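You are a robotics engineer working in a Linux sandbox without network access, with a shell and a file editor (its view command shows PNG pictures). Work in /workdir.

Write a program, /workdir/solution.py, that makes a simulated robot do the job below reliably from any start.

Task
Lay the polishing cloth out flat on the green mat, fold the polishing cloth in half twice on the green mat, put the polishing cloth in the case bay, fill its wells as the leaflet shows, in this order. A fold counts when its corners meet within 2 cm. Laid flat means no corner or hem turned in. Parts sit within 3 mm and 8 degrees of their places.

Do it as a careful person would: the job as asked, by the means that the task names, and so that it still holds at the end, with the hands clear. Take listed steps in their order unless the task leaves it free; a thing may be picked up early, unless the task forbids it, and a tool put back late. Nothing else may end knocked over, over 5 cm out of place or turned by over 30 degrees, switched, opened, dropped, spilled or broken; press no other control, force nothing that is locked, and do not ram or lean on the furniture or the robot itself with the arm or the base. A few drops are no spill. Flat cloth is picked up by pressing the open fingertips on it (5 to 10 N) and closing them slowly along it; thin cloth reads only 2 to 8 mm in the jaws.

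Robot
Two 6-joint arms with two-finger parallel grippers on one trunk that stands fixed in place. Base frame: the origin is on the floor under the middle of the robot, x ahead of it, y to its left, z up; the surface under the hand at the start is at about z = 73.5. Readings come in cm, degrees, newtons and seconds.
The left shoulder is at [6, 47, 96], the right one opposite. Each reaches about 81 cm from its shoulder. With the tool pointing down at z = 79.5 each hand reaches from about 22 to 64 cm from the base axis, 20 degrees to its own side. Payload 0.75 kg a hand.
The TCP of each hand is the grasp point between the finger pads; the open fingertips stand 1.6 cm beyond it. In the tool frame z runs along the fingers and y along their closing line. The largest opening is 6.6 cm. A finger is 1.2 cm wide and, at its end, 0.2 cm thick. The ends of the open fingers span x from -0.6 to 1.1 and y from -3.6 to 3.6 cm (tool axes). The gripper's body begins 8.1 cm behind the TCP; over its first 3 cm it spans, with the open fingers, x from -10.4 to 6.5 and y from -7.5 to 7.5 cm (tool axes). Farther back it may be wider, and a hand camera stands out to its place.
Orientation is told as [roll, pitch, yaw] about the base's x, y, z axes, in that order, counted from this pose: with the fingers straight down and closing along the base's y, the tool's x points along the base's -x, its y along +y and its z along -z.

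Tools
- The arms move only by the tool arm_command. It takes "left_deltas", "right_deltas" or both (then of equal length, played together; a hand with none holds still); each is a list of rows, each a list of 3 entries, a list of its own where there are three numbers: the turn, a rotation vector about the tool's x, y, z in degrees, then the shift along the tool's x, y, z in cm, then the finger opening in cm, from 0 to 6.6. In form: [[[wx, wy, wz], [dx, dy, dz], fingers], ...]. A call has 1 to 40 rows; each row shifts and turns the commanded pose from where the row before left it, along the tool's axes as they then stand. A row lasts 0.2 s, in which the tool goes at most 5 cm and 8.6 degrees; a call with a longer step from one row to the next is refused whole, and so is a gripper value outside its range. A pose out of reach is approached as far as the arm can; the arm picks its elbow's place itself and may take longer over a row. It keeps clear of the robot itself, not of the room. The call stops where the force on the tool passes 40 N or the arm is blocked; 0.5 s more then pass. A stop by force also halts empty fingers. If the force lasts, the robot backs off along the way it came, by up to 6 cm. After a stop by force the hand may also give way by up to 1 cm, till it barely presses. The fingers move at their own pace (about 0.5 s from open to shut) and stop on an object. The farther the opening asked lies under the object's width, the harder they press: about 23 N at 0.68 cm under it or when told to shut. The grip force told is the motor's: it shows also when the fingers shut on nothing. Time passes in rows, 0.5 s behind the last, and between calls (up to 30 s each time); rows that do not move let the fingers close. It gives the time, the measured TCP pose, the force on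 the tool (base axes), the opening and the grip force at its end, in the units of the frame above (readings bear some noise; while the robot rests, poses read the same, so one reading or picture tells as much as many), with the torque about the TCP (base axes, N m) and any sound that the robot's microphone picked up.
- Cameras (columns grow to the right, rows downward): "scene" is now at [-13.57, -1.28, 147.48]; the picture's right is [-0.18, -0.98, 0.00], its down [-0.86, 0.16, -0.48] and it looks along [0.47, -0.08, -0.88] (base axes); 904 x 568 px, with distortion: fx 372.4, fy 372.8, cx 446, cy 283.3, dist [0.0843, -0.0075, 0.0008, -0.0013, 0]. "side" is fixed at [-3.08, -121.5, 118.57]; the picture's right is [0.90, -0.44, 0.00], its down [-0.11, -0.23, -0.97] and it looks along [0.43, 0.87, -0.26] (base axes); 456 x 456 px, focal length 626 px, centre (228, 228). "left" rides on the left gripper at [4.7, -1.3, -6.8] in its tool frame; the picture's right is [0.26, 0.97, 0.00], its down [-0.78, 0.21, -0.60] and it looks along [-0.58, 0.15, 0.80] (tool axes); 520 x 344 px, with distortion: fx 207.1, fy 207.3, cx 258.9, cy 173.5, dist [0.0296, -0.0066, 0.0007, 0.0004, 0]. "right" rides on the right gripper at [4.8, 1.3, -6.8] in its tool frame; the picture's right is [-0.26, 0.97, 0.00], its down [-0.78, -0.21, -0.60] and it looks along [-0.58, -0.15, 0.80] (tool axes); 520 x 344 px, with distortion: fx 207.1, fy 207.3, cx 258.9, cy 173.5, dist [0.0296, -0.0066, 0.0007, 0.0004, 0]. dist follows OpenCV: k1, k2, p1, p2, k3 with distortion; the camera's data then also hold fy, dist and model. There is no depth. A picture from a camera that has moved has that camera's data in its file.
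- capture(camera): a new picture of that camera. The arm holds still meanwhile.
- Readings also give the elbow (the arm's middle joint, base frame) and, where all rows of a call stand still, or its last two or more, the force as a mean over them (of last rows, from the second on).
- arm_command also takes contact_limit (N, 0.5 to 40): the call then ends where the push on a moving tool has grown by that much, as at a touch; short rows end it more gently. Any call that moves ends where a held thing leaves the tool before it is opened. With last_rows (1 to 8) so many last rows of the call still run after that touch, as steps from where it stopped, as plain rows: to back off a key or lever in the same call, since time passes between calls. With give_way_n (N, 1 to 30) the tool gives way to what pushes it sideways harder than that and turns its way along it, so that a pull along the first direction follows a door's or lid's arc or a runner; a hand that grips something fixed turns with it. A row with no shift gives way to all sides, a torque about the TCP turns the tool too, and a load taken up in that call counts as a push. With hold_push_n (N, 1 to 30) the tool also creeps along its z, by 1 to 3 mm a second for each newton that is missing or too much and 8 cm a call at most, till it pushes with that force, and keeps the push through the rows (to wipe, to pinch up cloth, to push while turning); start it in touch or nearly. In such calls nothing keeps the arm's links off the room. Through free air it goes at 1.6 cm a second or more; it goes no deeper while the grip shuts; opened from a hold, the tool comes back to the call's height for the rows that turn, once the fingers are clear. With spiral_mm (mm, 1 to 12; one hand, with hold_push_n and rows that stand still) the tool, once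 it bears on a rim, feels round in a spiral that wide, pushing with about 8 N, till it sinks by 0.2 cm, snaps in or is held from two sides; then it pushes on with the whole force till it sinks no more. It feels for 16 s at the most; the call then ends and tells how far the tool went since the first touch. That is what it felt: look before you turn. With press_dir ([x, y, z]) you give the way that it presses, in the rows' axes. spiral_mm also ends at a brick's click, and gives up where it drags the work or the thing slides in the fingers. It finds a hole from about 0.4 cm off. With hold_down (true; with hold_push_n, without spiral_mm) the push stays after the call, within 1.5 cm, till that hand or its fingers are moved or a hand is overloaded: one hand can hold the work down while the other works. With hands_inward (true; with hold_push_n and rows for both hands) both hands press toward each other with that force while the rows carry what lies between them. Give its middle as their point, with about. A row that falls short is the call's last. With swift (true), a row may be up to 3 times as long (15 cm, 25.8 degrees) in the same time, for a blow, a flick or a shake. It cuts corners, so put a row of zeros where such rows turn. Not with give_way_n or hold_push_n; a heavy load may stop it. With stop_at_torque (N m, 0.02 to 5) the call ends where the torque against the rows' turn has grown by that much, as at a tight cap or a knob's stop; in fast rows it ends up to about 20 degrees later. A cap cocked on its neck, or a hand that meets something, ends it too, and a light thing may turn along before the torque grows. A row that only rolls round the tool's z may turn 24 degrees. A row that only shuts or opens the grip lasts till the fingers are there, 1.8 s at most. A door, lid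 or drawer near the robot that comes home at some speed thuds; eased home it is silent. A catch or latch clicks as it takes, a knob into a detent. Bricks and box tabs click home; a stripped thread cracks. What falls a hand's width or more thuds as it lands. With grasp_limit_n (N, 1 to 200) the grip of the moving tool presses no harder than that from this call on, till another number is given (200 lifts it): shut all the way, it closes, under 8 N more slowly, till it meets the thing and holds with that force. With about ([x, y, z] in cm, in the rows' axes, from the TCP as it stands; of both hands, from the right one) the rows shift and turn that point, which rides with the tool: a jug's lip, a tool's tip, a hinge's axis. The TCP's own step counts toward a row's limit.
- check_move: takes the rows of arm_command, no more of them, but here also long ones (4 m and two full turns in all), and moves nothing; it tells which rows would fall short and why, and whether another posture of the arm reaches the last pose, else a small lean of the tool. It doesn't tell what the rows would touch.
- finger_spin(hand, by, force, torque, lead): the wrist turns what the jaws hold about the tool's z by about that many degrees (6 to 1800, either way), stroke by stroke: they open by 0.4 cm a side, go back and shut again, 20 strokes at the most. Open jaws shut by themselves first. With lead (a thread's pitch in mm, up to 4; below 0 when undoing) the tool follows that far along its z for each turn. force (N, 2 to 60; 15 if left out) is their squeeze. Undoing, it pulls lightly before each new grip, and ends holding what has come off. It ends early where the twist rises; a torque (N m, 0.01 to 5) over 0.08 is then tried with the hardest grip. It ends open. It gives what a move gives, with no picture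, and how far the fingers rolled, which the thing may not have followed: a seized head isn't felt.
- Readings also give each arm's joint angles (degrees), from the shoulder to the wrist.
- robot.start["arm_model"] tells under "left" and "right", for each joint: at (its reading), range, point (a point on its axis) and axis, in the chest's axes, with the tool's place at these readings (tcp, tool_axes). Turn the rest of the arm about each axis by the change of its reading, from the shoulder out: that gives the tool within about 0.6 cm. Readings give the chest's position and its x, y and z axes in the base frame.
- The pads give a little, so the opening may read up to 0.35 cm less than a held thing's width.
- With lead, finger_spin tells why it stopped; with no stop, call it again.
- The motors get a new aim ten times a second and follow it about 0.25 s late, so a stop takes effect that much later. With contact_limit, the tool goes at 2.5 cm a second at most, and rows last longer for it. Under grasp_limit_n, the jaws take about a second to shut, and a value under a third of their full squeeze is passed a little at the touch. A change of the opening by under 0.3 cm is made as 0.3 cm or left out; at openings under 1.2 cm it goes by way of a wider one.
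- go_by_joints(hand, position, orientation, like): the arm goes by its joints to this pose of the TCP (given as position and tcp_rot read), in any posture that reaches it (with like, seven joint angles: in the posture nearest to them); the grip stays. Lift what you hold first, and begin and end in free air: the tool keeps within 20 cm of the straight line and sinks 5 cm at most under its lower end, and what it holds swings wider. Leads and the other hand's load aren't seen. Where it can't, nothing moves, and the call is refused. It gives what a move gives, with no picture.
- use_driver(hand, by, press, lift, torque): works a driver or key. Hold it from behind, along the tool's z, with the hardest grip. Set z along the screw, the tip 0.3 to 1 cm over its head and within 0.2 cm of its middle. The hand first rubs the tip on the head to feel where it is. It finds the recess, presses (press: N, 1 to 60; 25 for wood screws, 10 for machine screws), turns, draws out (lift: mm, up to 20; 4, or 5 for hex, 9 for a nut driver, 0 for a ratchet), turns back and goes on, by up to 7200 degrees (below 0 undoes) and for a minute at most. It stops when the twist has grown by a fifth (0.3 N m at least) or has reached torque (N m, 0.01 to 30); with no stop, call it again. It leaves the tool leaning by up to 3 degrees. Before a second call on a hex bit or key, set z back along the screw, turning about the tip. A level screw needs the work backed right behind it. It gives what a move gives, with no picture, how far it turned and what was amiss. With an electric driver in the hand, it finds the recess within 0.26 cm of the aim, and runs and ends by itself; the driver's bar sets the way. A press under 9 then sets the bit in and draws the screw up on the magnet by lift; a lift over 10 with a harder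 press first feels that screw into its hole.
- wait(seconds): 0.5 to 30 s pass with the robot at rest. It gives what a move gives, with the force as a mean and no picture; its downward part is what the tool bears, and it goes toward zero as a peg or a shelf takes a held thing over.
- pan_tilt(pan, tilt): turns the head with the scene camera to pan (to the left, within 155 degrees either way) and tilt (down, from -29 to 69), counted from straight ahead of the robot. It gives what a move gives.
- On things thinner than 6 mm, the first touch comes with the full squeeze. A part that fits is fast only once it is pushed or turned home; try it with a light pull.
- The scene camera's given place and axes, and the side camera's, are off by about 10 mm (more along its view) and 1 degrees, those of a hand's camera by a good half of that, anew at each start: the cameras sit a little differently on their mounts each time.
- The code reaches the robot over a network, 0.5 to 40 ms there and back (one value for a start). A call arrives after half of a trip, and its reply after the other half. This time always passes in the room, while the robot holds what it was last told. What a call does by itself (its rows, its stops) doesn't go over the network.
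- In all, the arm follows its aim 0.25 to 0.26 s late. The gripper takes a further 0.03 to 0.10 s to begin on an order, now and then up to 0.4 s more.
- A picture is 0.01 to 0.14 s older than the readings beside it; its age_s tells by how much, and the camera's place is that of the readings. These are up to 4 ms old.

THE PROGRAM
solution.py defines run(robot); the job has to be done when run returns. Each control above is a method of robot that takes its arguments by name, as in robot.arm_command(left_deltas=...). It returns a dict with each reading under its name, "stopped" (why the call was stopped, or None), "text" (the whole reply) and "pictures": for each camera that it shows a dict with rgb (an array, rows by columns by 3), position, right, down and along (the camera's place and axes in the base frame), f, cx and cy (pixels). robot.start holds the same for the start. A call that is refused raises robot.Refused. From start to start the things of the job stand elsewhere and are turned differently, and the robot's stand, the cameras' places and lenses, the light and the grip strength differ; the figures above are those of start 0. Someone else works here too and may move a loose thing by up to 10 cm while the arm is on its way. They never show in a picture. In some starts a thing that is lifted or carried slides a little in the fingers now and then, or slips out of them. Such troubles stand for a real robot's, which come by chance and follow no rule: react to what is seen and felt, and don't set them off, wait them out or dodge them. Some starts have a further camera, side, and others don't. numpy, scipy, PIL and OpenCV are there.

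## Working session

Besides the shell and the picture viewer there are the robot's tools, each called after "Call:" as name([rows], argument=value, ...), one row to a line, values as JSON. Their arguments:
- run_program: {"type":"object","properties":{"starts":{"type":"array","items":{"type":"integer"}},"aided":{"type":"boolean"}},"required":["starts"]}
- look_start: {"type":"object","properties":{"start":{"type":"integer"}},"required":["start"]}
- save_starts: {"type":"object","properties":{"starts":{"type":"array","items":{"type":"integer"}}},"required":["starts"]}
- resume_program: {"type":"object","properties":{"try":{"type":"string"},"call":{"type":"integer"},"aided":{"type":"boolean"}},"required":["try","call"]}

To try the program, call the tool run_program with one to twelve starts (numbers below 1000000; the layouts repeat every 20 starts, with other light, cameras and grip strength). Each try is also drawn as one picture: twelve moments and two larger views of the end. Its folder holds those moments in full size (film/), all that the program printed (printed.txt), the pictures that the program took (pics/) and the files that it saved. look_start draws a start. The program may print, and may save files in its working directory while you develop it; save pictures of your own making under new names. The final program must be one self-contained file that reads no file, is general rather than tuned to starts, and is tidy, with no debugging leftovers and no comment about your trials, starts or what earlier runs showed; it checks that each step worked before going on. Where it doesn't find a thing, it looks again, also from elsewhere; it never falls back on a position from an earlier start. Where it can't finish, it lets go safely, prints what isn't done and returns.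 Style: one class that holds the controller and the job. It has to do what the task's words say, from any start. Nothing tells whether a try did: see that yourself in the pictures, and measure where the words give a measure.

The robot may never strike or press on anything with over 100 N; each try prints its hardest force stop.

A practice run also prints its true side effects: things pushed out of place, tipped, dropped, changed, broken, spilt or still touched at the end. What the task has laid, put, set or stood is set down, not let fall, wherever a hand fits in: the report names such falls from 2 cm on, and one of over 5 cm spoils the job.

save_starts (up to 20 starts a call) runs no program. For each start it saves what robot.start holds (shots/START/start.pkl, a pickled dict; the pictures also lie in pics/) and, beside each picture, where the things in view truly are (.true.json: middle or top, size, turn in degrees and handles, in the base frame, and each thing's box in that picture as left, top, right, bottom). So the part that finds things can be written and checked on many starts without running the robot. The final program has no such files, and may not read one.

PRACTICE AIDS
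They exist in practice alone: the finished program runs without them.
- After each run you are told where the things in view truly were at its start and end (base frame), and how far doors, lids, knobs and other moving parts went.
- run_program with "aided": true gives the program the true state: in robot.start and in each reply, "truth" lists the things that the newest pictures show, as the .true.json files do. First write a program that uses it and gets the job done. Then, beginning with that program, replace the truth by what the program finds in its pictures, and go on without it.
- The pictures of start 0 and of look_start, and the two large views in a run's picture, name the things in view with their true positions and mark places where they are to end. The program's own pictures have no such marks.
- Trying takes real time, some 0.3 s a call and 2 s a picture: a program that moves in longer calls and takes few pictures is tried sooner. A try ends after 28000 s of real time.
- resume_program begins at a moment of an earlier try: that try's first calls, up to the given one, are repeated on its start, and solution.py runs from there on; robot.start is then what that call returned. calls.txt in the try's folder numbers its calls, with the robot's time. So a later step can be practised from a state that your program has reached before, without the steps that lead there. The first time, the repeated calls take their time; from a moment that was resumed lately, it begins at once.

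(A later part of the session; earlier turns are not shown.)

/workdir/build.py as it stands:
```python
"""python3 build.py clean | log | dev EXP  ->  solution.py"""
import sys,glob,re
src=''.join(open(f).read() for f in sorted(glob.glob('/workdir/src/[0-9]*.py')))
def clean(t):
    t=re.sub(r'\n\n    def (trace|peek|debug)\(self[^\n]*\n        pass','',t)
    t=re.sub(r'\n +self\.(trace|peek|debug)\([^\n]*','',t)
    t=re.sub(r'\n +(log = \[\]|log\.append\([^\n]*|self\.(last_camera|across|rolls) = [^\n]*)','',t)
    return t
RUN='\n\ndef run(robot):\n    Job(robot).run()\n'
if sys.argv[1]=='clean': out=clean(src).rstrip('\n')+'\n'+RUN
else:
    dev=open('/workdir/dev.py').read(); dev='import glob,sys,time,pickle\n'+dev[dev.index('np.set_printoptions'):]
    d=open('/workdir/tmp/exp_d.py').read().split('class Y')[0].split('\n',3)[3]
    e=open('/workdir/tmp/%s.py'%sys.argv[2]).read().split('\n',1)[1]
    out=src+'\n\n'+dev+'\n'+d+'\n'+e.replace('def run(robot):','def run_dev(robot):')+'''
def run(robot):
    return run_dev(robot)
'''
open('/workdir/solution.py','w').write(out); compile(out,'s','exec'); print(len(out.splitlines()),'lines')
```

```bash
cd /workdir && cat src/50_fold.py
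```

```text
    # --------------------------------------------------------------- folding

    def level_spot(self, hand, point, yaw, least=0, skew=0, margin=2.4):
        """A pose on the mat with level fingertips, or None.

        It leans along its yaw as the reach needs, and turns up to skew away from the shoulder where that helps.
        """
        options = []
        for change in np.arange(0, skew + 1, 10):
            turned = yaw + change * np.sign(wrap(self.bearing(hand, point) - yaw))
            for lean in range(least, 43, 2):
                spot = at_height(point, MAT_Z + 0.1 + 0.49 * np.sin(np.radians(lean))), tool_axes(turned, lean)
                if self.reaches(hand, spot[0] - UP * 1.2, spot[1], margin):
                    if self.clearance(*spot, 4.8) > 0.6:
                        options.append((lean + change, spot))
                    break
        return min(options, key=lambda option: option[0])[1] if options else None

    def look_placed(self, hand):
        """A hand's picture, with the arm's error learnt anew from the mat's edges in it."""
        camera = self.look(hand)
        change, seen = self.fit_camera(camera, self.mat_edges(), (12, 5, 2), vec(0.5, 0.5, 0.4, 1.5, 1.5, 1.5))
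        if np.sort(seen.reshape(4, -1).sum(1))[1] >= 5:
            self.note_arm_error(hand, camera["read"], self.pose_behind(self.moved(camera, change)))
        return self.mounted(camera, self.true_pose(hand, *camera["read"]))

    def edge_middle(self, camera, middle, inward):
        """The middle of a full-length edge of the cloth, as this camera shows it near middle; or None.

        What the edge lacks of its length lies in waves, most of them in its far half.
        """
        outline = self.cloth_outline(camera)
        if outline is None:
            return None
        along = np.cross(UP, inward)
        along *= np.sign(along[0])
        u, v = ((outline[0][outline[1]] - middle) @ axis for axis in (along, inward))
        near = v[(abs(u) < 3) & (abs(v) < 3)]
        if len(near) < 8:
            return None
        v = v - np.median(near)
        ends = [u[(abs(u - end * CLOTH / 2) < 3) & (v > 1.2) & (v < 4.5)] for end in (1, -1)]
        if min(len(end) for end in ends) < 6:
            return None
        far, close = (np.median(end) for end in ends)
        self.trace("edge %.2f" % (far - close), [])
        slack = max(0, CLOTH + 0.2 - (far - close))
        return middle + along * ((far + close) / 2 + slack * 0.3) + inward * np.median(near)

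    def ridge_stations(self, centre, across, span, height, least=0):
        """Both hands facing each other on a ridge that runs from right to left with the heading across."""
        return {h: self.held_station(h, at_height(centre + toward(across) * SIDE[h] * span / 2, MAT_Z + height),
                                     across + 90 + 90 * SIDE[h], least) for h in HANDS}

    def edge_near(self, camera, point, inward):
        """The point moved along inward onto the cloth's edge, as this camera shows it; or None."""
        outline = self.cloth_outline(camera, point)
        if outline is None:
            return None
        u, v = ((outline[0][outline[1]] - point) @ axis for axis in (np.cross(UP, inward), inward))
        near = v[(abs(u) < 3) & (abs(v) < 2.5)]
        return point + inward * np.median(near) if len(near) >= 8 else None

    def bare_band(self, camera, hem, across):
        """How far the upper hem lies back from the lower one: it shows as a faint step from dark to light."""
        back, aside = np.meshgrid(np.arange(0.2, 3.2, 0.05), np.arange(-1.5, 1.6, 0.1))
        points = hem - across * back[..., None] + np.cross(UP, across) * aside[..., None]
        light = np.log(self.sample(camera["rgb"], self.project(camera, points)) @ vec(1, 0.5, 0) + 5).mean(0)
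        steps = light[4:] - light[:-4]
        return back[0, 1 + (steps - np.convolve(steps, np.ones(21) / 21, "same")).argmax()]

    def ridge_path(self, end, across, span, way, least):
        """The stations that hang a doubled cloth up by its ridge, swing it out and lay it, the ridge at end."""
        return [self.ridge_stations(end - toward(way) * back, across, span, height, least)
                for back, height in ((13, 17), (19, 15.5), (11, 8.3), (5, 3.5), (0, 1.2))]

    def strip_spots(self, hem, fold, far):
        """Where to take the once folded cloth, with the hand far on the lower hem and the other one near the fold.

        Gives (effort, {hand: spot}); the effort is endless where the hands do not get there together.
        """
        across, near = heading(hem - fold), OTHER[far]
        first = self.level_spot(far, hem - toward(across) * 0.1, across, 0, 0, 1.7)
        options = [(np.inf, None)]
        for skew in (0, 5, 10, 15, 20, 30, 45) if first else ():
            for least in range(18, 43, 4):
                second = self.level_spot(near, fold + toward(across) * FOLD_INSET, across - SIDE[near] * skew, least, 0, 1.7)
                apart = self.hands_apart(first, second) if second else 0
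                if apart > 2:
                    effort = lean_of(first[1]) + 2 * skew + lean_of(second[1]) / 2 + 12 * max(0, 3 - apart) + 8 * (far == "right")
                    options.append((effort, {far: first, near: second}))
        return min(options, key=lambda option: option[0])

    def take_sides(self, sight):
        """Pinch the flat cloth at the middles of its side hems; True if both hold."""
        middles = {h: (self.box_corner(sight, 45 * SIDE[h])["tip"] + self.box_corner(sight, 135 * SIDE[h])["tip"]) / 2
                   for h in HANDS}
        inward = {h: unit(middles[OTHER[h]] - middles[h]) for h in HANDS}
        for force in (15, 17):
            self.approach({h: (p + UP * 14, self.leaning(h, p + UP * 14, heading(inward[h]))) for h, p in middles.items()}, OPEN)
            spots = {}
            for h in middles:
                middle = self.edge_middle(self.look_placed(h), middles[h], inward[h])
                middle = middles[h] if middle is None else middle
                spots[h] = self.level_spot(h, middle + inward[h] * 1.2, heading(inward[h]) - 13, 0, 30)
                self.grip_turn[h] = 0
            if None in spots.values():
                return False
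            self.approach({h: (point + UP * 4, axes) for h, (point, axes) in spots.items()}, 4.8)
            if self.pinch(spots, force):
                return True
            middles = {h: middles[h] for h in HANDS if not self.holds(h)}
        return False

    def fold_once(self, sight):
        """Lift the flat cloth by the middles of its side hems and lay it down doubled; True if it was laid.

        It is laid, turned a little if need be, where both hands can take it squarely for the second fold.
        """
        if not self.take_sides(sight):
            return False
        left, right = (self.pose(h)[0] for h in HANDS)
        span, centre, across = self.hand_gap(), (left + right) / 2, left - right

        def path(place, span):
            end, way = place
            stations = self.ridge_path(end, way + 90, span, way + 180, 20)
            return stations[:-1] + [self.ridge_stations(end, way + 90, span, 1.0)]

        def cost(place):
            end, way = place
            effort = min(self.strip_spots(end + toward(way) * 13.8, end - toward(way) * 1.4, h)[0] for h in HANDS)
            off, room = abs(end[1] - self.mat[1]), self.room_along(path(place, span + 0.5))
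            return min(effort, 200) + way * 1.4 + off + max(0, off - 3) * 8 + 40 * max(0, 1 - room)

        place = min(((vec(max(self.mat[0] - 16.6, 32) + way / 4, self.mat[1] + y, MAT_Z), way)
                     for way in (0, 10, 15, 20) for y in (-3.6, -3, -2, -1, 0, 1, 2, 3, 3.6)), key=cost)
        self.trace("R strip at %s %d cost %.0f" % ((place[0] - self.mat)[:2].round(1), place[1], cost(place)), [])
        if not self.carry([self.ridge_stations(centre, heading(across), span, z) for z in (8, 17)] + path(place, span)[:1], 1.7):
            return False
        span = self.draw_taut(lambda span: path(place, span)[0], span, span + 6, 1.9)
        if not (self.holds_all() and self.carry(path(place, span)[1:], 3.5)):
            return False
        self.trace("laid", HANDS)
        self.let_go(*HANDS)
        return True

    def take_strip(self, sight):
        """Pinch the once folded cloth across its middle; gives the heading from its fold to its hems, or None.

        A pinch takes one layer only, so the upper hem is first stroked back to bare the lower one, on which it rides.
        """
        hem, fold = ((self.box_corner(sight, way)["tip"] + self.box_corner(sight, -way)["tip"]) / 2 for way in (45, 135))
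        across, far = unit(hem - fold), min(HANDS, key=lambda h: self.strip_spots(hem, fold, h)[0])
        near, spots = OTHER[far], self.strip_spots(hem, fold, far)[1]
        if spots is None:
            return None

        def hover(hand, height, back=0.0, aside=0.0, opening=None):
            point = spots[hand][0] + UP * height - across * back + np.cross(UP, across) * SIDE[hand] * aside
            return {hand: (point, spots[hand][1], opening)}

        self.approach({h: hover(h, 13, 5)[h][:2] for h in HANDS}, OPEN)
        for h in HANDS:
            self.look_placed(h)
        self.trace("far %s scene %s %s" % (far, hem - self.mat, fold - self.mat), [])
        bare = 0
        for _ in range(3):
            self.play(self.route([{**hover(far, 4, bare + 1.3, 0, 4.6), **hover(near, 7, 3, 11, 4.3)}], 3))
            self.touch_down({far: hover(far, 0, bare + 1.3)[far][:2]})
            self.slide({far: self.pose(far)[0] - across * (1.85 - bare * 0.7)})
            self.lift_off(far)
            self.play(self.route([hover(far, 4, opening=4.3)] * 3, 3))
            camera = self.look(far)
            hem = self.edge_near(camera, hem, across)
            if hem is None:
                return None
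            bare = self.bare_band(camera, hem, across)
            self.trace("R bare %.2f" % bare, [])
            if bare > 0.85:
                break
        self.play(self.route([hover(near, 4)] * 3, 3))
        fold = self.edge_near(self.look(near), fold, across)
        if fold is None:
            return None
        spots = self.strip_spots(hem, fold, far)[1] or spots
        self.trace("hem %s fold %s width %.2f" % (hem - self.mat, fold - self.mat, (hem - fold) @ across), [])
        both_layers = self.pinch(spots, 13, 0.2) and self.reading[near + "_opening"] > 0.215 - self.lenience / 100
        return heading(across) if both_layers else None

    def fold_again(self, sight):
        """Hang the once folded cloth up by its middle and lay it down with the new fold toward the case."""
        taken = self.take_strip(sight)
        if taken is None:
            return False
        held = {h: self.aim(h) for h in HANDS}
        middle = (held["left"][0] + held["right"][0]) / 2
        self.trace("apart %.1f" % self.hands_apart(held["left"], held["right"]), HANDS)

        def poses(centre, across, z, wish=0):
            rotation, way = turn(UP * (across - taken)), {}
            for h, (point, axes) in held.items():
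                point = at_height(centre, MAT_Z + z) + rotation @ at_height(point - middle, 0)
                rolls = sorted(range(-45, 46, 3), key=lambda roll: abs(roll - wish))
                rolled = (turn(toward(across) * roll) @ rotation @ axes for roll in rolls)
                way[h] = (point, next((axes for axes in rolled if self.reaches(h, point, axes, 1.7)), None), None)
            return way

        def possible(ways):
            return all(all(way[h][1] is not None for h in HANDS) and self.hands_apart(*(way[h][:2] for h in HANDS)) > 1
                       for way in ways)

        def path(end, across):
            return [poses(end + toward(across + 90) * back, across, z, ROLL * share)
                    for back, z, share in ((13, 18.5, 0), (18, 16.5, 0), (10.5, 8.3, 0.5), (5, 3.5, 1), (0, 1.4, 1))]

        def cost(place):
            end, across = place
            square = np.array([end + toward(across) * side + toward(across + 90) * back for side in (-8, 8) for back in (-0.5, 15.2)])
            if np.abs((square - self.mat) @ self.mat_axes)[:, :2].max() > MAT / 2 - 0.2:
                return np.inf
            last = poses(end, across, 1.4, ROLL)
            if not possible([last]) or self.level_spot("right", end + toward(across + 90) * 1.5, across, 0, 10) is None:
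                return np.inf
            room = min(self.clearance(*last[h][:2], 3) for h in HANDS)
            rolls = [rotvec(last[h][1] @ (turn(UP * (across - taken)) @ held[h][1]).T) @ toward(across) for h in HANDS]
            self.rolls = rolls
            return (abs(across) / 5 + (ROLL - min(rolls)) / 6
                    - (end - self.mat) @ vec(0.4, 0.1, 0) + 40 * max(0, 1 - room))

        places = [(self.on_mat(x, y), across) for x in np.arange(-9, 1, 1.5) for y in range(-14, 3, 2) for across in (-15, 0, 15, 30, 45)]
        place = next((place for place in sorted(places, key=cost) if cost(place) < np.inf and possible(path(*place))), None)
        if place is None:
            return False
        ways, hung = path(*place), poses(middle, taken, 17.5)
        self.trace("R square at %s %d cost %.0f rolls %s" % (place[0] - self.mat, place[1], cost(place), np.round(self.rolls)), [])
        if not self.play(self.route([poses(middle, taken, 8), hung], 1.5)):
            return False
        self.across = taken
        self.peek('hung')
        if not (self.play(self.route(ways[:1], 2)) and self.holds_all() and self.play(self.route(ways[1:], 3))):
            return False
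        for _ in range(2):
            self.steer({h: ways[-1][h][:2] for h in HANDS})
        self.across = place[1]
        self.trace("laid", HANDS)
        self.peek('laid')
        self.let_go(*HANDS, opening=1.4, away=toward(place[1] - 90) * 2.3 + UP * 0.8)
        self.fold_heading = place[1] - 90
        return True

    def take_fold(self, sight):
        """Pinch the folded cloth at the middle of its last fold; gives (that middle, inward), or None.

        The jaws have to hold the inner layer too; where they don't, the layers do not lie true.
        """
        ends = [self.box_corner(sight, self.fold_heading + way)["tip"] for way in (45, -45)]
        middle, yaw = (ends[0] + ends[1]) / 2, heading(ends[0] - ends[1])
        inward = toward(yaw + 90)
        spot = self.level_spot("right", middle + inward * 0.7, yaw, 0, 10)
        if spot is None:
            return None
        self.approach({"right": (middle + UP * 7, spot[1])}, OPEN)
        middle = self.edge_near(self.look_placed("right"), middle, inward)
        spot = None if middle is None else self.level_spot("right", middle + inward * 0.7, yaw, 0, 10)
        if spot is None:
            return None
        self.approach({"right": (spot[0] + UP * 4.5, spot[1])}, 2.6)
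        if not (self.pinch({"right": spot}, 15) and self.reading["right_opening"] > 0.26 - 0.04 * self.lenience):
            return None
        self.grip_turn["right"] = yaw_of(spot[1]) - heading(inward)
        return middle, inward

    def stow_cloth(self, sight):
        """Pinch the folded cloth's last fold and draw it over the case's rim into the bay."""
        if not (self.survey() and self.place_by_case()):
            return False
        hand, case_error = "right", self.arm_errors["right"][-1]
        taken = self.take_fold(sight)
        if taken is None:
            return False
        self.arm_errors[hand].append(case_error)
        tail, stations = taken[0] + taken[1] * 11, []
        for x, y, z in ((4.5, 14, 4.5), (3.5, 7, 4.5), (1.8, 0, 4.5), (1.2, -4, 3), (1, -6.8, 2)):
            point = at_height(self.bay() + vec(x, y, 0), MAT_Z + z)
            while self.leaning(hand, point - UP, None) is None or lean_of(self.leaning(hand, point - UP, None)) > 40:
                point = point - toward(self.bearing(hand, point)) * 0.5
            tail = point + unit(at_height(tail - point, 0)) * 11
            stations.append({hand: self.held_station(hand, point, heading(tail - point))})
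        if not self.carry(stations, 1.5):
            return False
        self.steer({hand: (point, self.aim(hand)[1])})
        self.trace("laid", [hand])
        self.let_go(hand, opening=3)
        self.fold_heading = -90
        return True
```

```bash
cd /workdir && python3 build.py dev exp_u && (START=800 timeout 200 python3 mock.py 120_start809 3,4,5,5,3,4,5,4,4 | tail -3); python3 build.py clean; python3 -m pyflakes solution.py 2>&1 | head; grep -n "trace\|peek\|debug\|last_camera\|self.rolls\|self.across" solution.py | head
```

```text
2529 lines
869 calls; 363 lines
no traceback
2269 lines
python3.13: No module named pyflakes
```

```bash
cd /workdir && ls -d */ | head -30; for b in 118 119 120 121 122 123 124; do for d in $(find . -maxdepth 2 -type d -name "${b}_start*" | sort); do echo -n "$(basename $d) $(stat -c %y $d/calls.txt | cut -c12-19) "; tail -1 $d/calls.txt | cut -c1-60; done; done 2>/dev/null | tail -60
```

```text
__pycache__/
pics/
runs/
shots/
src/
src_079/
src_086/
src_090/
src_093/
src_095/
src_096/
src_102/
src_103/
src_104/
src_105/
src_106/
src_106b/
src_107/
src_108/
src_111/
src_112/
src_113/
src_114/
src_121/
src_122/
start0/
tmp/
120_start800 00:00:00 406 535.2 s pan_tilt
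120_start801 00:00:00 486 643.4 s pan_tilt
120_start802 00:00:00 692 803.8 s pan_tilt
120_start803 00:00:00 335 438.7 s pan_tilt
120_start804 00:00:00 555 673.8 s pan_tilt
120_start805 00:00:00 403 506.8 s pan_tilt
120_start806 00:00:00 538 640.0 s pan_tilt
120_start807 00:00:00 495 612.5 s pan_tilt
120_start808 00:00:00 499 630.1 s pan_tilt
120_start809 00:00:00 482 615.4 s pan_tilt
120_start810 00:00:00 566 697.3 s pan_tilt
120_start811 00:00:00 506 648.0 s pan_tilt
121_start812 00:00:00 380 489.3 s pan_tilt
121_start813 00:00:00 376 476.9 s pan_tilt
121_start814 00:00:00 428 515.5 s pan_tilt
121_start815 00:00:00 401 493.6 s pan_tilt
121_start816 00:00:00 465 574.0 s pan_tilt
121_start817 00:00:00 391 527.6 s pan_tilt
121_start818 00:00:00 438 561.4 s pan_tilt
121_start819 00:00:00 405 523.9 s pan_tilt
121_start820 00:00:00 437 559.5 s pan_tilt
121_start821 00:00:00 381 488.6 s pan_tilt
121_start825 00:00:00 372 478.1 s pan_tilt
121_start827 00:00:00 403 496.3 s pan_tilt
122_start840 00:00:00 495 616.6 s pan_tilt
122_start842 00:00:00 524 642.0 s pan_tilt
122_start844 00:00:00 527 672.1 s pan_tilt
122_start845 00:00:00 506 648.2 s pan_tilt
122_start846 00:00:00 338 437.4 s pan_tilt
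122_start847 00:00:00 207 272.5 s pan_tilt
122_start850 00:00:00 568 709.3 s pan_tilt
122_start854 00:00:00 494 641.7 s pan_tilt
122_start856 00:00:00 348 439.8 s pan_tilt
122_start857 00:00:00 487 670.3 s pan_tilt
122_start858 00:00:00 493 634.7 s pan_tilt
122_start859 00:00:00 354 442.9 s pan_tilt
123_start860 00:00:00 529 655.0 s arm_command
123_start861 00:00:00 1197 1564.7 s arm_command
123_start862 00:00:00 498 600.1 s arm_command
123_start863 00:00:00 1048 1276.0 s arm_command
123_start864 00:00:00 613 750.4 s arm_command
123_start865 00:00:00 1141 1533.7 s arm_command
123_start866 00:00:00 485 597.4 s arm_command
123_start867 00:00:00 1084 1358.6 s arm_command
123_start868 00:00:00 559 665.2 s arm_command
123_start869 00:00:00 1136 1345.2 s arm_command
123_start870 00:00:00 1223 1541.3 s arm_command
123_start871 00:00:00 1254 1565.4 s arm_command
124_start869 00:00:00 230 306.6 s pan_tilt
124_start870 00:00:00 236 316.8 s pan_tilt
124_start871 00:00:00 285 379.9 s pan_tilt
124_start880 00:00:00 202 314.2 s pan_tilt
124_start882 00:00:00 225 280.5 s pan_tilt
124_start884 00:00:00 207 268.6 s pan_tilt
124_start886 00:00:00 224 275.2 s pan_tilt
124_start894 00:00:00 239 308.4 s pan_tilt
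124_start895 00:00:00 262 332.5 s pan_tilt
124_start896 00:00:00 220 275.1 s pan_tilt
124_start898 00:00:00 238 302.8 s pan_tilt
124_start899 00:00:00 210 270.3 s pan_tilt
```

```bash
cd /workdir && (START=800 timeout 200 python3 mock.py 120_start809 3,4,5,5,3,4,5,4,4 | tail -3); sed -n 145,560p solution.py
```

```text
    return turn(UP * yaw) @ turn(vec(0, -lean, 0)) @ TOOL_DOWN


class Job:
    """The controller and the job."""

    def __init__(self, robot):
        self.robot = robot
        self.reading = robot.start
        self.shoulder = {h: np.add(robot.start["arm_model"][h]["point"][1], robot.start["chest position"])
                         for h in HANDS}
        self.command = {h: self.read_tcp(h) for h in HANDS}
        self.opening = {h: OPEN for h in HANDS}
        self.arm_errors = {h: [] for h in HANDS}
        self.told_mount, self.mount = {}, {}
        for h in HANDS:
            camera = self.camera_of(robot.start["pictures"][h])
            point, axes = self.command[h]
            self.told_mount[h] = (axes.T @ (camera["at"] - point) - TIP, axes.T @ camera["axes"])
            self.mount[h] = self.told_mount[h]
        self.gains = {name: np.ones(3) for name in HANDS + ("scene",)}
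        self.head_error, self.gaze, self.glancing = np.zeros(6), None, False
        self.mat, self.mat_axes = None, np.eye(3)
        self.grip_turn = {h: 0 for h in HANDS}
        self.grip_doubt = {h: np.inf for h in HANDS}
        self.let_go_at, self.tried = [], []
        self.line, self.fold_heading, self.true_crease, self.lenience = None, 0, False, 0
        self.held, self.lean = None, 0
        self.case, self.case_axes = None, np.eye(3)
        self.places = {}
        self.seated = []
        self.done = []

    # ------------------------------------------------------------------ arms

    def read_tcp(self, hand):
        angles = self.reading[hand + "_tcp_rot"]
        axes = Rotation.from_euler("xyz", angles, degrees=True).as_matrix() @ TOOL_DOWN
        return np.array(self.reading[hand + "_position"], float), axes

    def arm_plane(self, hand, point, axes):
        """The turn into the arm's upright plane, and a key for how near two postures are."""
        wrist = point - HAND * axes[:, 2]
        return turn(UP * heading(wrist - self.shoulder[hand])), np.r_[point, wrist]

    def arm_error(self, hand, point, axes):
        """Shift and turn from a read pose to the true one, smoothed over all sightings but the last."""
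        if not self.arm_errors[hand]:
            return np.zeros(3), np.eye(3)
        plane, key = self.arm_plane(hand, point, axes)
        keys, errors = (np.array(column) for column in zip(*self.arm_errors[hand][-40:]))

        def likeness(a):
            return 4 + np.exp(-(norm(a - keys) / 45) ** 2) + 0.05 * np.exp(-(norm(a - keys) / 20) ** 2)

        noise = np.diag([0.1] * (len(keys) - 1) + [0.001])
        error = likeness(key) @ np.linalg.solve(likeness(keys[:, None]) + noise, errors)
        return plane @ error[:3], turn(plane @ error[3:])

    def note_arm_error(self, hand, read, true):
        plane, key = self.arm_plane(hand, *read)
        error = np.r_[plane.T @ (true[0] - read[0]), plane.T @ rotvec(true[1] @ read[1].T)]
        self.arm_errors[hand].append((key, error))

    def true_pose(self, hand, point, axes):
        shift, rotation = self.arm_error(hand, point, axes)
        return point + shift, rotation @ axes

    def tcp_for(self, hand, point, axes):
        read = point, axes
        for _ in range(3):
            shift, rotation = self.arm_error(hand, *read)
            read = point - shift, rotation.T @ axes
        return read[0] - read[1] @ TIP, read[1]

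    def pose(self, hand):
        """Where the fingertips are."""
        point, axes = self.read_tcp(hand)
        return self.true_pose(hand, point + axes @ TIP, axes)

    def aim(self, hand):
        """Where the fingertips are told to be."""
        point, axes = self.command[hand]
        return self.true_pose(hand, point + axes @ TIP, axes)

    def reaches(self, hand, point, axes, margin=2.4):
        """Whether the arm gets there, margin within its limits and with the gripper's body over the table."""
        if max(point[2], MAT_Z) + (BODY_CORNERS @ axes[2]).min() < MAT_Z + 0.3:
            return False
        shift, rotation = self.arm_error(hand, point, axes)
        point, axes = point - shift, rotation.T @ axes
        wrist = point - axes @ TIP - HAND * axes[:, 2] - self.shoulder[hand]
        span, out = norm(wrist), norm(wrist[:2])
        if not 16 < span < UPPER_ARM + FOREARM - margin or (point[0] < TRUNK_X and point[2] < TABLE_Z + 9):
            return False
        rise = np.arctan2(out, wrist[2]) - np.arccos((UPPER_ARM ** 2 + span ** 2 - FOREARM ** 2)
                                                     / (2 * UPPER_ARM * span))
        elbow = UPPER_ARM * (toward(heading(wrist)) * np.sin(rise) + UP * np.cos(rise))
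        forearm = unit(wrist - elbow)
        bent_down = np.cross(forearm, axes[:, 2]) @ toward(heading(wrist) + 90)
        return np.degrees(rise) < 81.3 - margin and bent_down > 0.3 and forearm @ axes[:, 2] > -0.5

    @staticmethod
    def gripper_boxes(opening):
        fingers = np.array([[[-half, opening / 2, top], [half, opening / 2 + thick, top + 1.65]]
                            for half, thick, top in ((1.1, 0.9, -1.65), (1.6, 1.6, -3.3), (2.1, 2.3, -4.95), (2.6, 3, -6.6))])
        return np.concatenate([BODY, fingers])

    def off_gripper(self, points, pose, opening):
        """How far each of the points is from a gripper in this pose."""
        boxes, local = self.gripper_boxes(opening), (points - pose[0]) @ pose[1]
        local[:, 1] = np.abs(local[:, 1])
        return norm(np.maximum(np.maximum(boxes[:, :1] - local, local - boxes[:, 1:]), 0)).min(0)

    def clearance(self, point, axes, opening=OPEN, ignore=()):
        """How far the gripper stays from the parts and, unless it works on one of them (ignore), the case."""
        balls = [np.r_[foot + axis * z, radius] for name, (foot, axis) in self.places.items() if name not in ignore
                 for low, high, radius, _ in PARTS[name]["bands"] for z in np.linspace(low + radius / 3, high - radius / 3, 3)]
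        if self.case is not None and not ignore:
            rim = [(x, y) for x in np.arange(-9, 9.1, 1.2) for y in (-13, -10.5, -8, -5.6, 14)]
            rim += [(x, y) for x in (-9.8, 9.8) for y in np.arange(-5, 13, 1.2)]
            balls += [np.r_[self.in_case(x, y, CASE_Z - 0.8), 1] for x, y in rim]
        if not balls:
            return np.inf
        balls = np.array(balls)
        return (self.off_gripper(balls[:, :3], (point, axes), opening) - balls[:, 3]).min()

    def hands_apart(self, left, right):
        """How far the two grippers stay from each other in these poses."""
        shares = np.stack(np.meshgrid(*[np.linspace(0, 1, 5)] * 3), -1).reshape(-1, 1, 3)
        points = (BODY[:, 0] + shares * (BODY[:, 1] - BODY[:, 0])).reshape(-1, 3)
        return min(self.off_gripper(a[0] + points @ a[1].T, b, 4).min() for a, b in ((left, right), (right, left)))

    def bearing(self, hand, point):
        return heading(point - self.shoulder[hand])

    def leaning(self, hand, point, yaw=None, wish=0):
        """Tool axes with this yaw that lean away from the shoulder as near to the wish as the reach allows; or None.

        High over the table they lean a little more, since a stretched arm reads its friction as a great force.
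        """
        out = self.bearing(hand, point)

        def axes(lean):
            return turn(toward(out - 90) * lean) @ tool_axes(out if yaw is None else yaw)

        for lean in np.r_[np.arange(wish, 85, 2), np.arange(wish - 2, -1, -2)]:
            if self.reaches(hand, point, axes(lean)):
                for _ in range(int(np.clip(point[2] - MAT_Z - 4, 0, 5))):
                    lean += 2 * (not self.reaches(hand, point, axes(lean), 5) and self.reaches(hand, point, axes(lean + 2)))
                return axes(lean)
        return None

    @staticmethod
    def rows_between(start, end, step):
        """Rows that lead the hands together from start to end; each is {hand: (TCP point, axes, opening)}."""
        turns = {h: rotvec(start[h][1].T @ end[h][1]) for h in end}
        count = max(max(norm(end[h][0] - start[h][0]) / step, norm(turns[h]) / 8.3) for h in end)
        count = max(1, int(np.ceil(count)))
        return [{h: (start[h][0] + (end[h][0] - start[h][0]) * f, start[h][1] @ turn(turns[h] * f), end[h][2]) for h in end}
                for f in np.arange(1, count + 1) / count]

    def present_row(self, hands):
        return {h: self.command[h] + (self.opening[h],) for h in hands}

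    def route(self, ways, step=4.0):
        """Rows through the waypoints; each is {hand: (point, axes, opening)}, with None for no change."""
        rows = [self.present_row([h for way in ways for h in way])]
        for way in ways:
            goal = dict(rows[-1])
            for h, (point, axes, opening) in way.items():
                pose = goal[h][:2] if point is None else self.tcp_for(h, point, axes)
                goal[h] = pose + (goal[h][2] if opening is None else opening,)
            rows += self.rows_between(rows[-1], goal, step)
        return rows[1:]

    def holds(self, hand):
        return self.opening[hand] == 0 and self.reading[hand + "_opening"] > 0.015

    def play(self, rows, **options):
        """Send the rows; False if the robot stopped on the way.

        It also stops for its own friction, and where fingertips leave cloth that they only pressed on;
        then the rows are taken up again.
        """
        holding, false_stops = list(filter(self.holds, HANDS)), 0
        while rows:
            passed = [self.present_row(rows[0])] + rows[:40]
            deltas = {h + "_deltas": [[rotvec(a[h][1].T @ b[h][1]).tolist(), (a[h][1].T @ (b[h][0] - a[h][0])).tolist(),
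                                       float(b[h][2])] for a, b in zip(passed, passed[1:])] for h in rows[0]}
            lags = {h: self.command[h][0] - self.read_tcp(h)[0] for h in rows[0]}
            self.reading = self.robot.arm_command(**deltas, **options)
            stop = self.reading["stopped"] or "".join(line for line in self.reading["text"].splitlines() if "short by" in line)
            found = re.search(r"row (\d+)", stop)
            last = min(int(found.group(1)) if found else 40, len(passed) - 1)
            for h, (point, axes, self.opening[h]) in passed[last].items():
                self.command[h] = (point, axes)
            if "now the measured one" in stop:
                self.command = {h: self.read_tcp(h) for h in HANDS}
            elif stop:
                for h in lags:
                    self.place_command(h, [row[h] for row in passed[:last + 1]], h + " hand out of reach" in stop, lags[h])
            rows = rows[last:]
            if stop:
                false_stops += 1
                harmless = "left the tool" in stop or ("passed its limit" in stop and self.way_is_free(passed[last]))
                if not harmless or false_stops > 6 or not all(map(self.holds, holding)):
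                    return False
                rows = self.rows_between(self.present_row(lags), passed[last], 1.2) + rows
        return True

    def way_is_free(self, row):
        """Whether the hands touch nothing, with this row leading through the air or up from the table."""
        poses = {h: self.pose(h) for h in HANDS}
        rises = {h: row[h][0][2] - self.read_tcp(h)[0][2] for h in row}
        return (not self.held and self.hands_apart(*poses.values()) > 1
                and all((rise > 0.5 or poses[h][0][2] + min(rise, 0) > MAT_Z + 4)
                        and self.clearance(*poses[h], self.opening[h]) > 0.5 for h, rise in rises.items()))

    def place_command(self, hand, passed, short, lag):
        """After a stop the command lies on the rows' line, as far as the tool got, unless the arm fell short."""
        point, axes = self.read_tcp(hand)
        best = np.inf
        for a, b in zip(passed, passed[1:]):
            for f in np.linspace(0, 1, 11):
                pose = (a[0] + (b[0] - a[0]) * f, a[1] @ turn(rotvec(a[1].T @ b[1]) * f))
                miss = norm(pose[0] - point) + 0.05 * norm(rotvec(pose[1].T @ axes))
                if miss < best:
                    best, self.command[hand] = miss, pose
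        if best > 2.5 or short:
            self.command[hand] = (point + lag, axes)

    def move(self, hand, point, axes=None, opening=None, step=4.0, rest=0, **options):
        axes = self.aim(hand)[1] if axes is None else axes
        ways = [{hand: (point, axes, opening)}] + [{hand: (None, None, None)}] * rest
        return self.play(self.route(ways, step), **options)

    def steer(self, goals, **options):
        """One step to {hand: (point, axes)} that also makes up for how far the hand trails."""
        way = {}
        for h, (point, axes) in goals.items():
            (at, turned), (aim, aimed) = self.pose(h), self.aim(h)
            lag, twist = aim - at, rotvec(aimed @ turned.T)
            way[h] = (point + lag / max(1, norm(lag) / 2.5), turn(twist / max(1, norm(twist) / 7)) @ axes, None)
        return self.play(self.route([way], 1.5), **options)

    def station(self, hand, point=None, axes=None):
        """A pose, by default the present aim, as (point, yaw, least lean) with the yaw as the wrist counts it."""
        if point is None:
            point, axes = self.aim(hand)
        out = self.bearing(hand, point)
        return point, out + wrap(yaw_of(axes) - out), lean_of(axes)

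    def ways_along(self, stations, step=4.6):
        """Waypoints through a list of {hand: station} that lean as the reach needs; None if out of reach."""
        ways = []
        for start, end in zip(stations, stations[1:]):
            count = int(max(max(norm(end[h][0] - start[h][0]) / step, abs(end[h][1] - start[h][1]) / 24) for h in end)) + 1
            for f in np.arange(1, count + 1) / count:
                ways.append({})
                for h in end:
                    point, yaw, least = (u + (v - u) * f for u, v in zip(start[h], end[h]))
                    ways[-1][h] = (point, self.leaning(h, point, yaw, least), None)
                    if ways[-1][h][1] is None:
                        return None
        return ways

    def room_along(self, stations):
        """The least clearance on the way through these stations; far below zero if they are out of reach."""
        ways = self.ways_along(stations[:1] + stations)
        return -99 if ways is None else min(self.clearance(*way[h][:2], 3) for way in ways for h in way)

    def carry(self, stations, step=2.5, **options):
        """Take the hands together from where they are through a list of {hand: station}."""
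        ways = self.ways_along([{h: self.station(h) for h in stations[0]}] + stations, step)
        return ways is not None and self.play(self.route(ways, 4.95), **options)

    def approach(self, poses, opening):
        """Go over everything on the table to {hand: (point, axes)}."""
        start = {h: self.station(h) for h in poses}
        end = {h: self.station(h, *poses[h]) for h in poses}
        stations = [start]
        if any(norm((end[h][0] - start[h][0])[:2]) > 6 or abs(end[h][1] - start[h][1]) > 30 for h in poses):
            stations += [{h: (at_height(p, max(p[2], TRAVEL_Z)), yaw, lean) for h, (p, yaw, lean) in place.items()}
                         for place in (start, end)]
        ways = (self.ways_along(stations) or []) + [{h: poses[h] + (None,) for h in poses}]
        ways = [{h: way[h][:2] + (opening,) for h in way} for way in ways]
        return self.play(self.route(ways + [{h: (None, None, None) for h in poses}], 4.8))

    def grip(self, openings, **options):
        """Work the fingers through {hand: openings} with the arms still."""
        count = max(len(o) for o in openings.values())
        return self.play([{h: self.command[h] + (o[min(i, len(o) - 1)],) for h, o in openings.items()}
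                          for i in range(count)], **options)

    def parking(self, hand):
        return self.shoulder[hand] + vec(18, 0, 8), tool_axes(-10 * SIDE[hand])

    def park(self, *hands):
        """Raise the hands, then draw them back beside the shoulders."""
        hands, opening = hands or HANDS, None if self.held else OPEN
        if "left" in hands and self.hands_apart(*map(self.pose, HANDS)) < 5:
            self.move("left", self.aim("left")[0] + vec(0, 12, 3))
        if not self.approach({h: self.parking(h) for h in hands}, opening):
            for h in 2 * hands:
                point = self.pose(h)[0]
                self.move(h, point + UP * 2 - toward(self.bearing(h, point)) * 6 * (point[2] > TABLE_Z + 1.5))
                self.approach({h: self.parking(h)}, opening)
        for h in hands:
            if norm(self.pose(h)[0] - self.aim(h)[0]) > 2:
                self.command[h] = self.read_tcp(h)
                self.approach({h: self.parking(h)}, opening)
    # --------------------------------------------------------------- cameras

    @staticmethod
    def camera_of(picture):
        u, _, v = np.linalg.svd(np.array([picture["right"], picture["down"], picture["along"]], float).T)
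        lens = np.array([[picture["f"], 0, picture["cx"]], [0, picture.get("fy", picture["f"]), picture["cy"]],
                         [0, 0, 1.0]])
        return {"at": np.array(picture["position"], float), "axes": u @ v, "lens": lens,
                "dist": np.array(picture.get("dist", np.zeros(5)), float),
                "rgb": np.asarray(picture["rgb"], np.float32)}

    @staticmethod
    def moved(camera, change):
        """The camera shifted and turned by six numbers; it turns about its pivot if it has one."""
        rotation, pivot = turn(change[3:6]), camera.get("pivot", camera["at"])
        return dict(camera, at=pivot + rotation @ (camera["at"] - pivot) + change[:3], axes=rotation @ camera["axes"])

    @staticmethod
    def project(camera, points):
        local = (points - camera["at"]) @ camera["axes"]
        depth = np.maximum(local[..., 2], 1e-3)
        x, y = local[..., 0] / depth, local[..., 1] / depth
        k1, k2, p1, p2 = camera["dist"][:4]
        r2 = np.minimum(x * x + y * y, 4)
        scale = 1 + k1 * r2 + k2 * r2 * r2
        plane = np.stack([x * scale + 2 * p1 * x * y + p2 * (r2 + 2 * x * x),
                          y * scale + 2 * p2 * x * y + p1 * (r2 + 2 * y * y)], -1)
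        return plane * np.diag(camera["lens"])[:2] + camera["lens"][:2, 2]

    @staticmethod
    def on_plane(camera, pixels, z):
        flat = cv2.undistortPoints(np.array(pixels, float).reshape(-1, 1, 2), camera["lens"], camera["dist"])
        rays = np.c_[flat[:, 0], np.ones(len(flat))] @ camera["axes"].T
        return camera["at"] + rays * ((z - camera["at"][2]) / rays[:, 2])[:, None]

    @staticmethod
    def sample(image, pixels):
        pixels = np.clip(pixels, -9, 9999).astype(np.float32)
        return cv2.remap(image, pixels[..., 0], pixels[..., 1], cv2.INTER_LINEAR, borderValue=0)

    @staticmethod
    def chroma(rgb):
        """Log ratios of red and of blue to green."""
        log = np.log(rgb + 4)
        return log[..., 0] - log[..., 1], log[..., 2] - log[..., 1]

    def look(self, name):
        """A new picture with the best known pose of its camera."""
        camera = self.camera_of(self.robot.capture(camera=name)["pictures"][name])
        camera["rgb"] *= self.gains[name].astype(np.float32)
        camera["name"] = name
        if name == "scene":
            return self.moved(camera, self.head_error)
        offset, axes = self.told_mount[name]
        tool = camera["axes"] @ axes.T
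        camera["read"] = (camera["at"] - tool @ offset, tool)
        return self.mounted(camera, self.true_pose(name, *camera["read"]))

    def scene_views(self):
        """Pictures of the table with the hands parked: in the head's usual pose, then, if asked for, in others."""
        self.park()
        for count, change in enumerate(((0, 0), (-20, 5), (20, -5))):
            if count or self.glancing:
                pan, tilt = (self.gaze + change).tolist()
                self.reading, self.glancing = self.robot.pan_tilt(pan=pan, tilt=tilt), count > 0
            yield self.look("scene")

    def mounted(self, camera, pose):
        offset, axes = self.mount[camera["name"]]
        return dict(camera, at=pose[0] + pose[1] @ offset, axes=pose[1] @ axes)

    def pose_behind(self, camera):
        """The pose of the hand that carries this camera."""
        offset, axes = self.mount[camera["name"]]
        tool = camera["axes"] @ axes.T
        return camera["at"] - tool @ offset, tool

    def edge_hits(self, camera, points, outward, width, strength):
        """Search across model edges, width pixels to each side.

        strength(inside, outside) rates the colours on both sides of a place.
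        Gives the best pixels, the edges' normals in the picture and the ratings.
        """
        pixels = self.project(camera, points)
        normals = unit(self.project(camera, points + outward * 1e-2) - pixels)
        steps = np.arange(-width - 2, width + 2.01, 0.25)
        lines = pixels[:, None] + normals[:, None] * steps[None, :, None]
        colours = self.sample(cv2.GaussianBlur(camera["rgb"], (0, 0), 0.7), lines)
        rating = strength(colours[:, :-16], colours[:, 16:]) * (colours.sum(-1).min(1) > 0)[:, None]
        peak = rating * np.abs(colours[:, 11:-5] - colours[:, 5:-11]).sum(-1)
        rows, best = np.arange(len(points)), peak.argmax(1)
        return lines[rows, best + 8], normals, rating[rows, best]

    def fit_camera(self, camera, edges, widths, spread):
        """Correct a camera's pose on known edges: a list of (points, along, outward, strength).

        spread tells how far each of the six numbers may be off, 0 for none.
        Gives the change, and for each point whether it was seen in its place.
        """
        points, along = (np.concatenate([edge[i] for edge in edges]) for i in (0, 1))
        change, seen = np.zeros(6), np.zeros(len(points), bool)
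        for width in widths:
            guess = self.moved(camera, change)
            found = [self.edge_hits(guess, p, out, width, strength) for p, _, out, strength in edges]Traceback (most recent call last):
  File "/workdir/mock.py", line 55, in <module>
    s=mock_job(run,snaps); ns={}; exec(open('/workdir/solution.py').read(),ns); ns['Dev']=lambda robot:s; ns['run'](None)
                                                                                                          ~~~~~~~~~^^^^^^
  File "<string>", line 2269, in run
  File "<string>", line 153, in __init__
AttributeError: 'NoneType' object has no attribute 'start'
```

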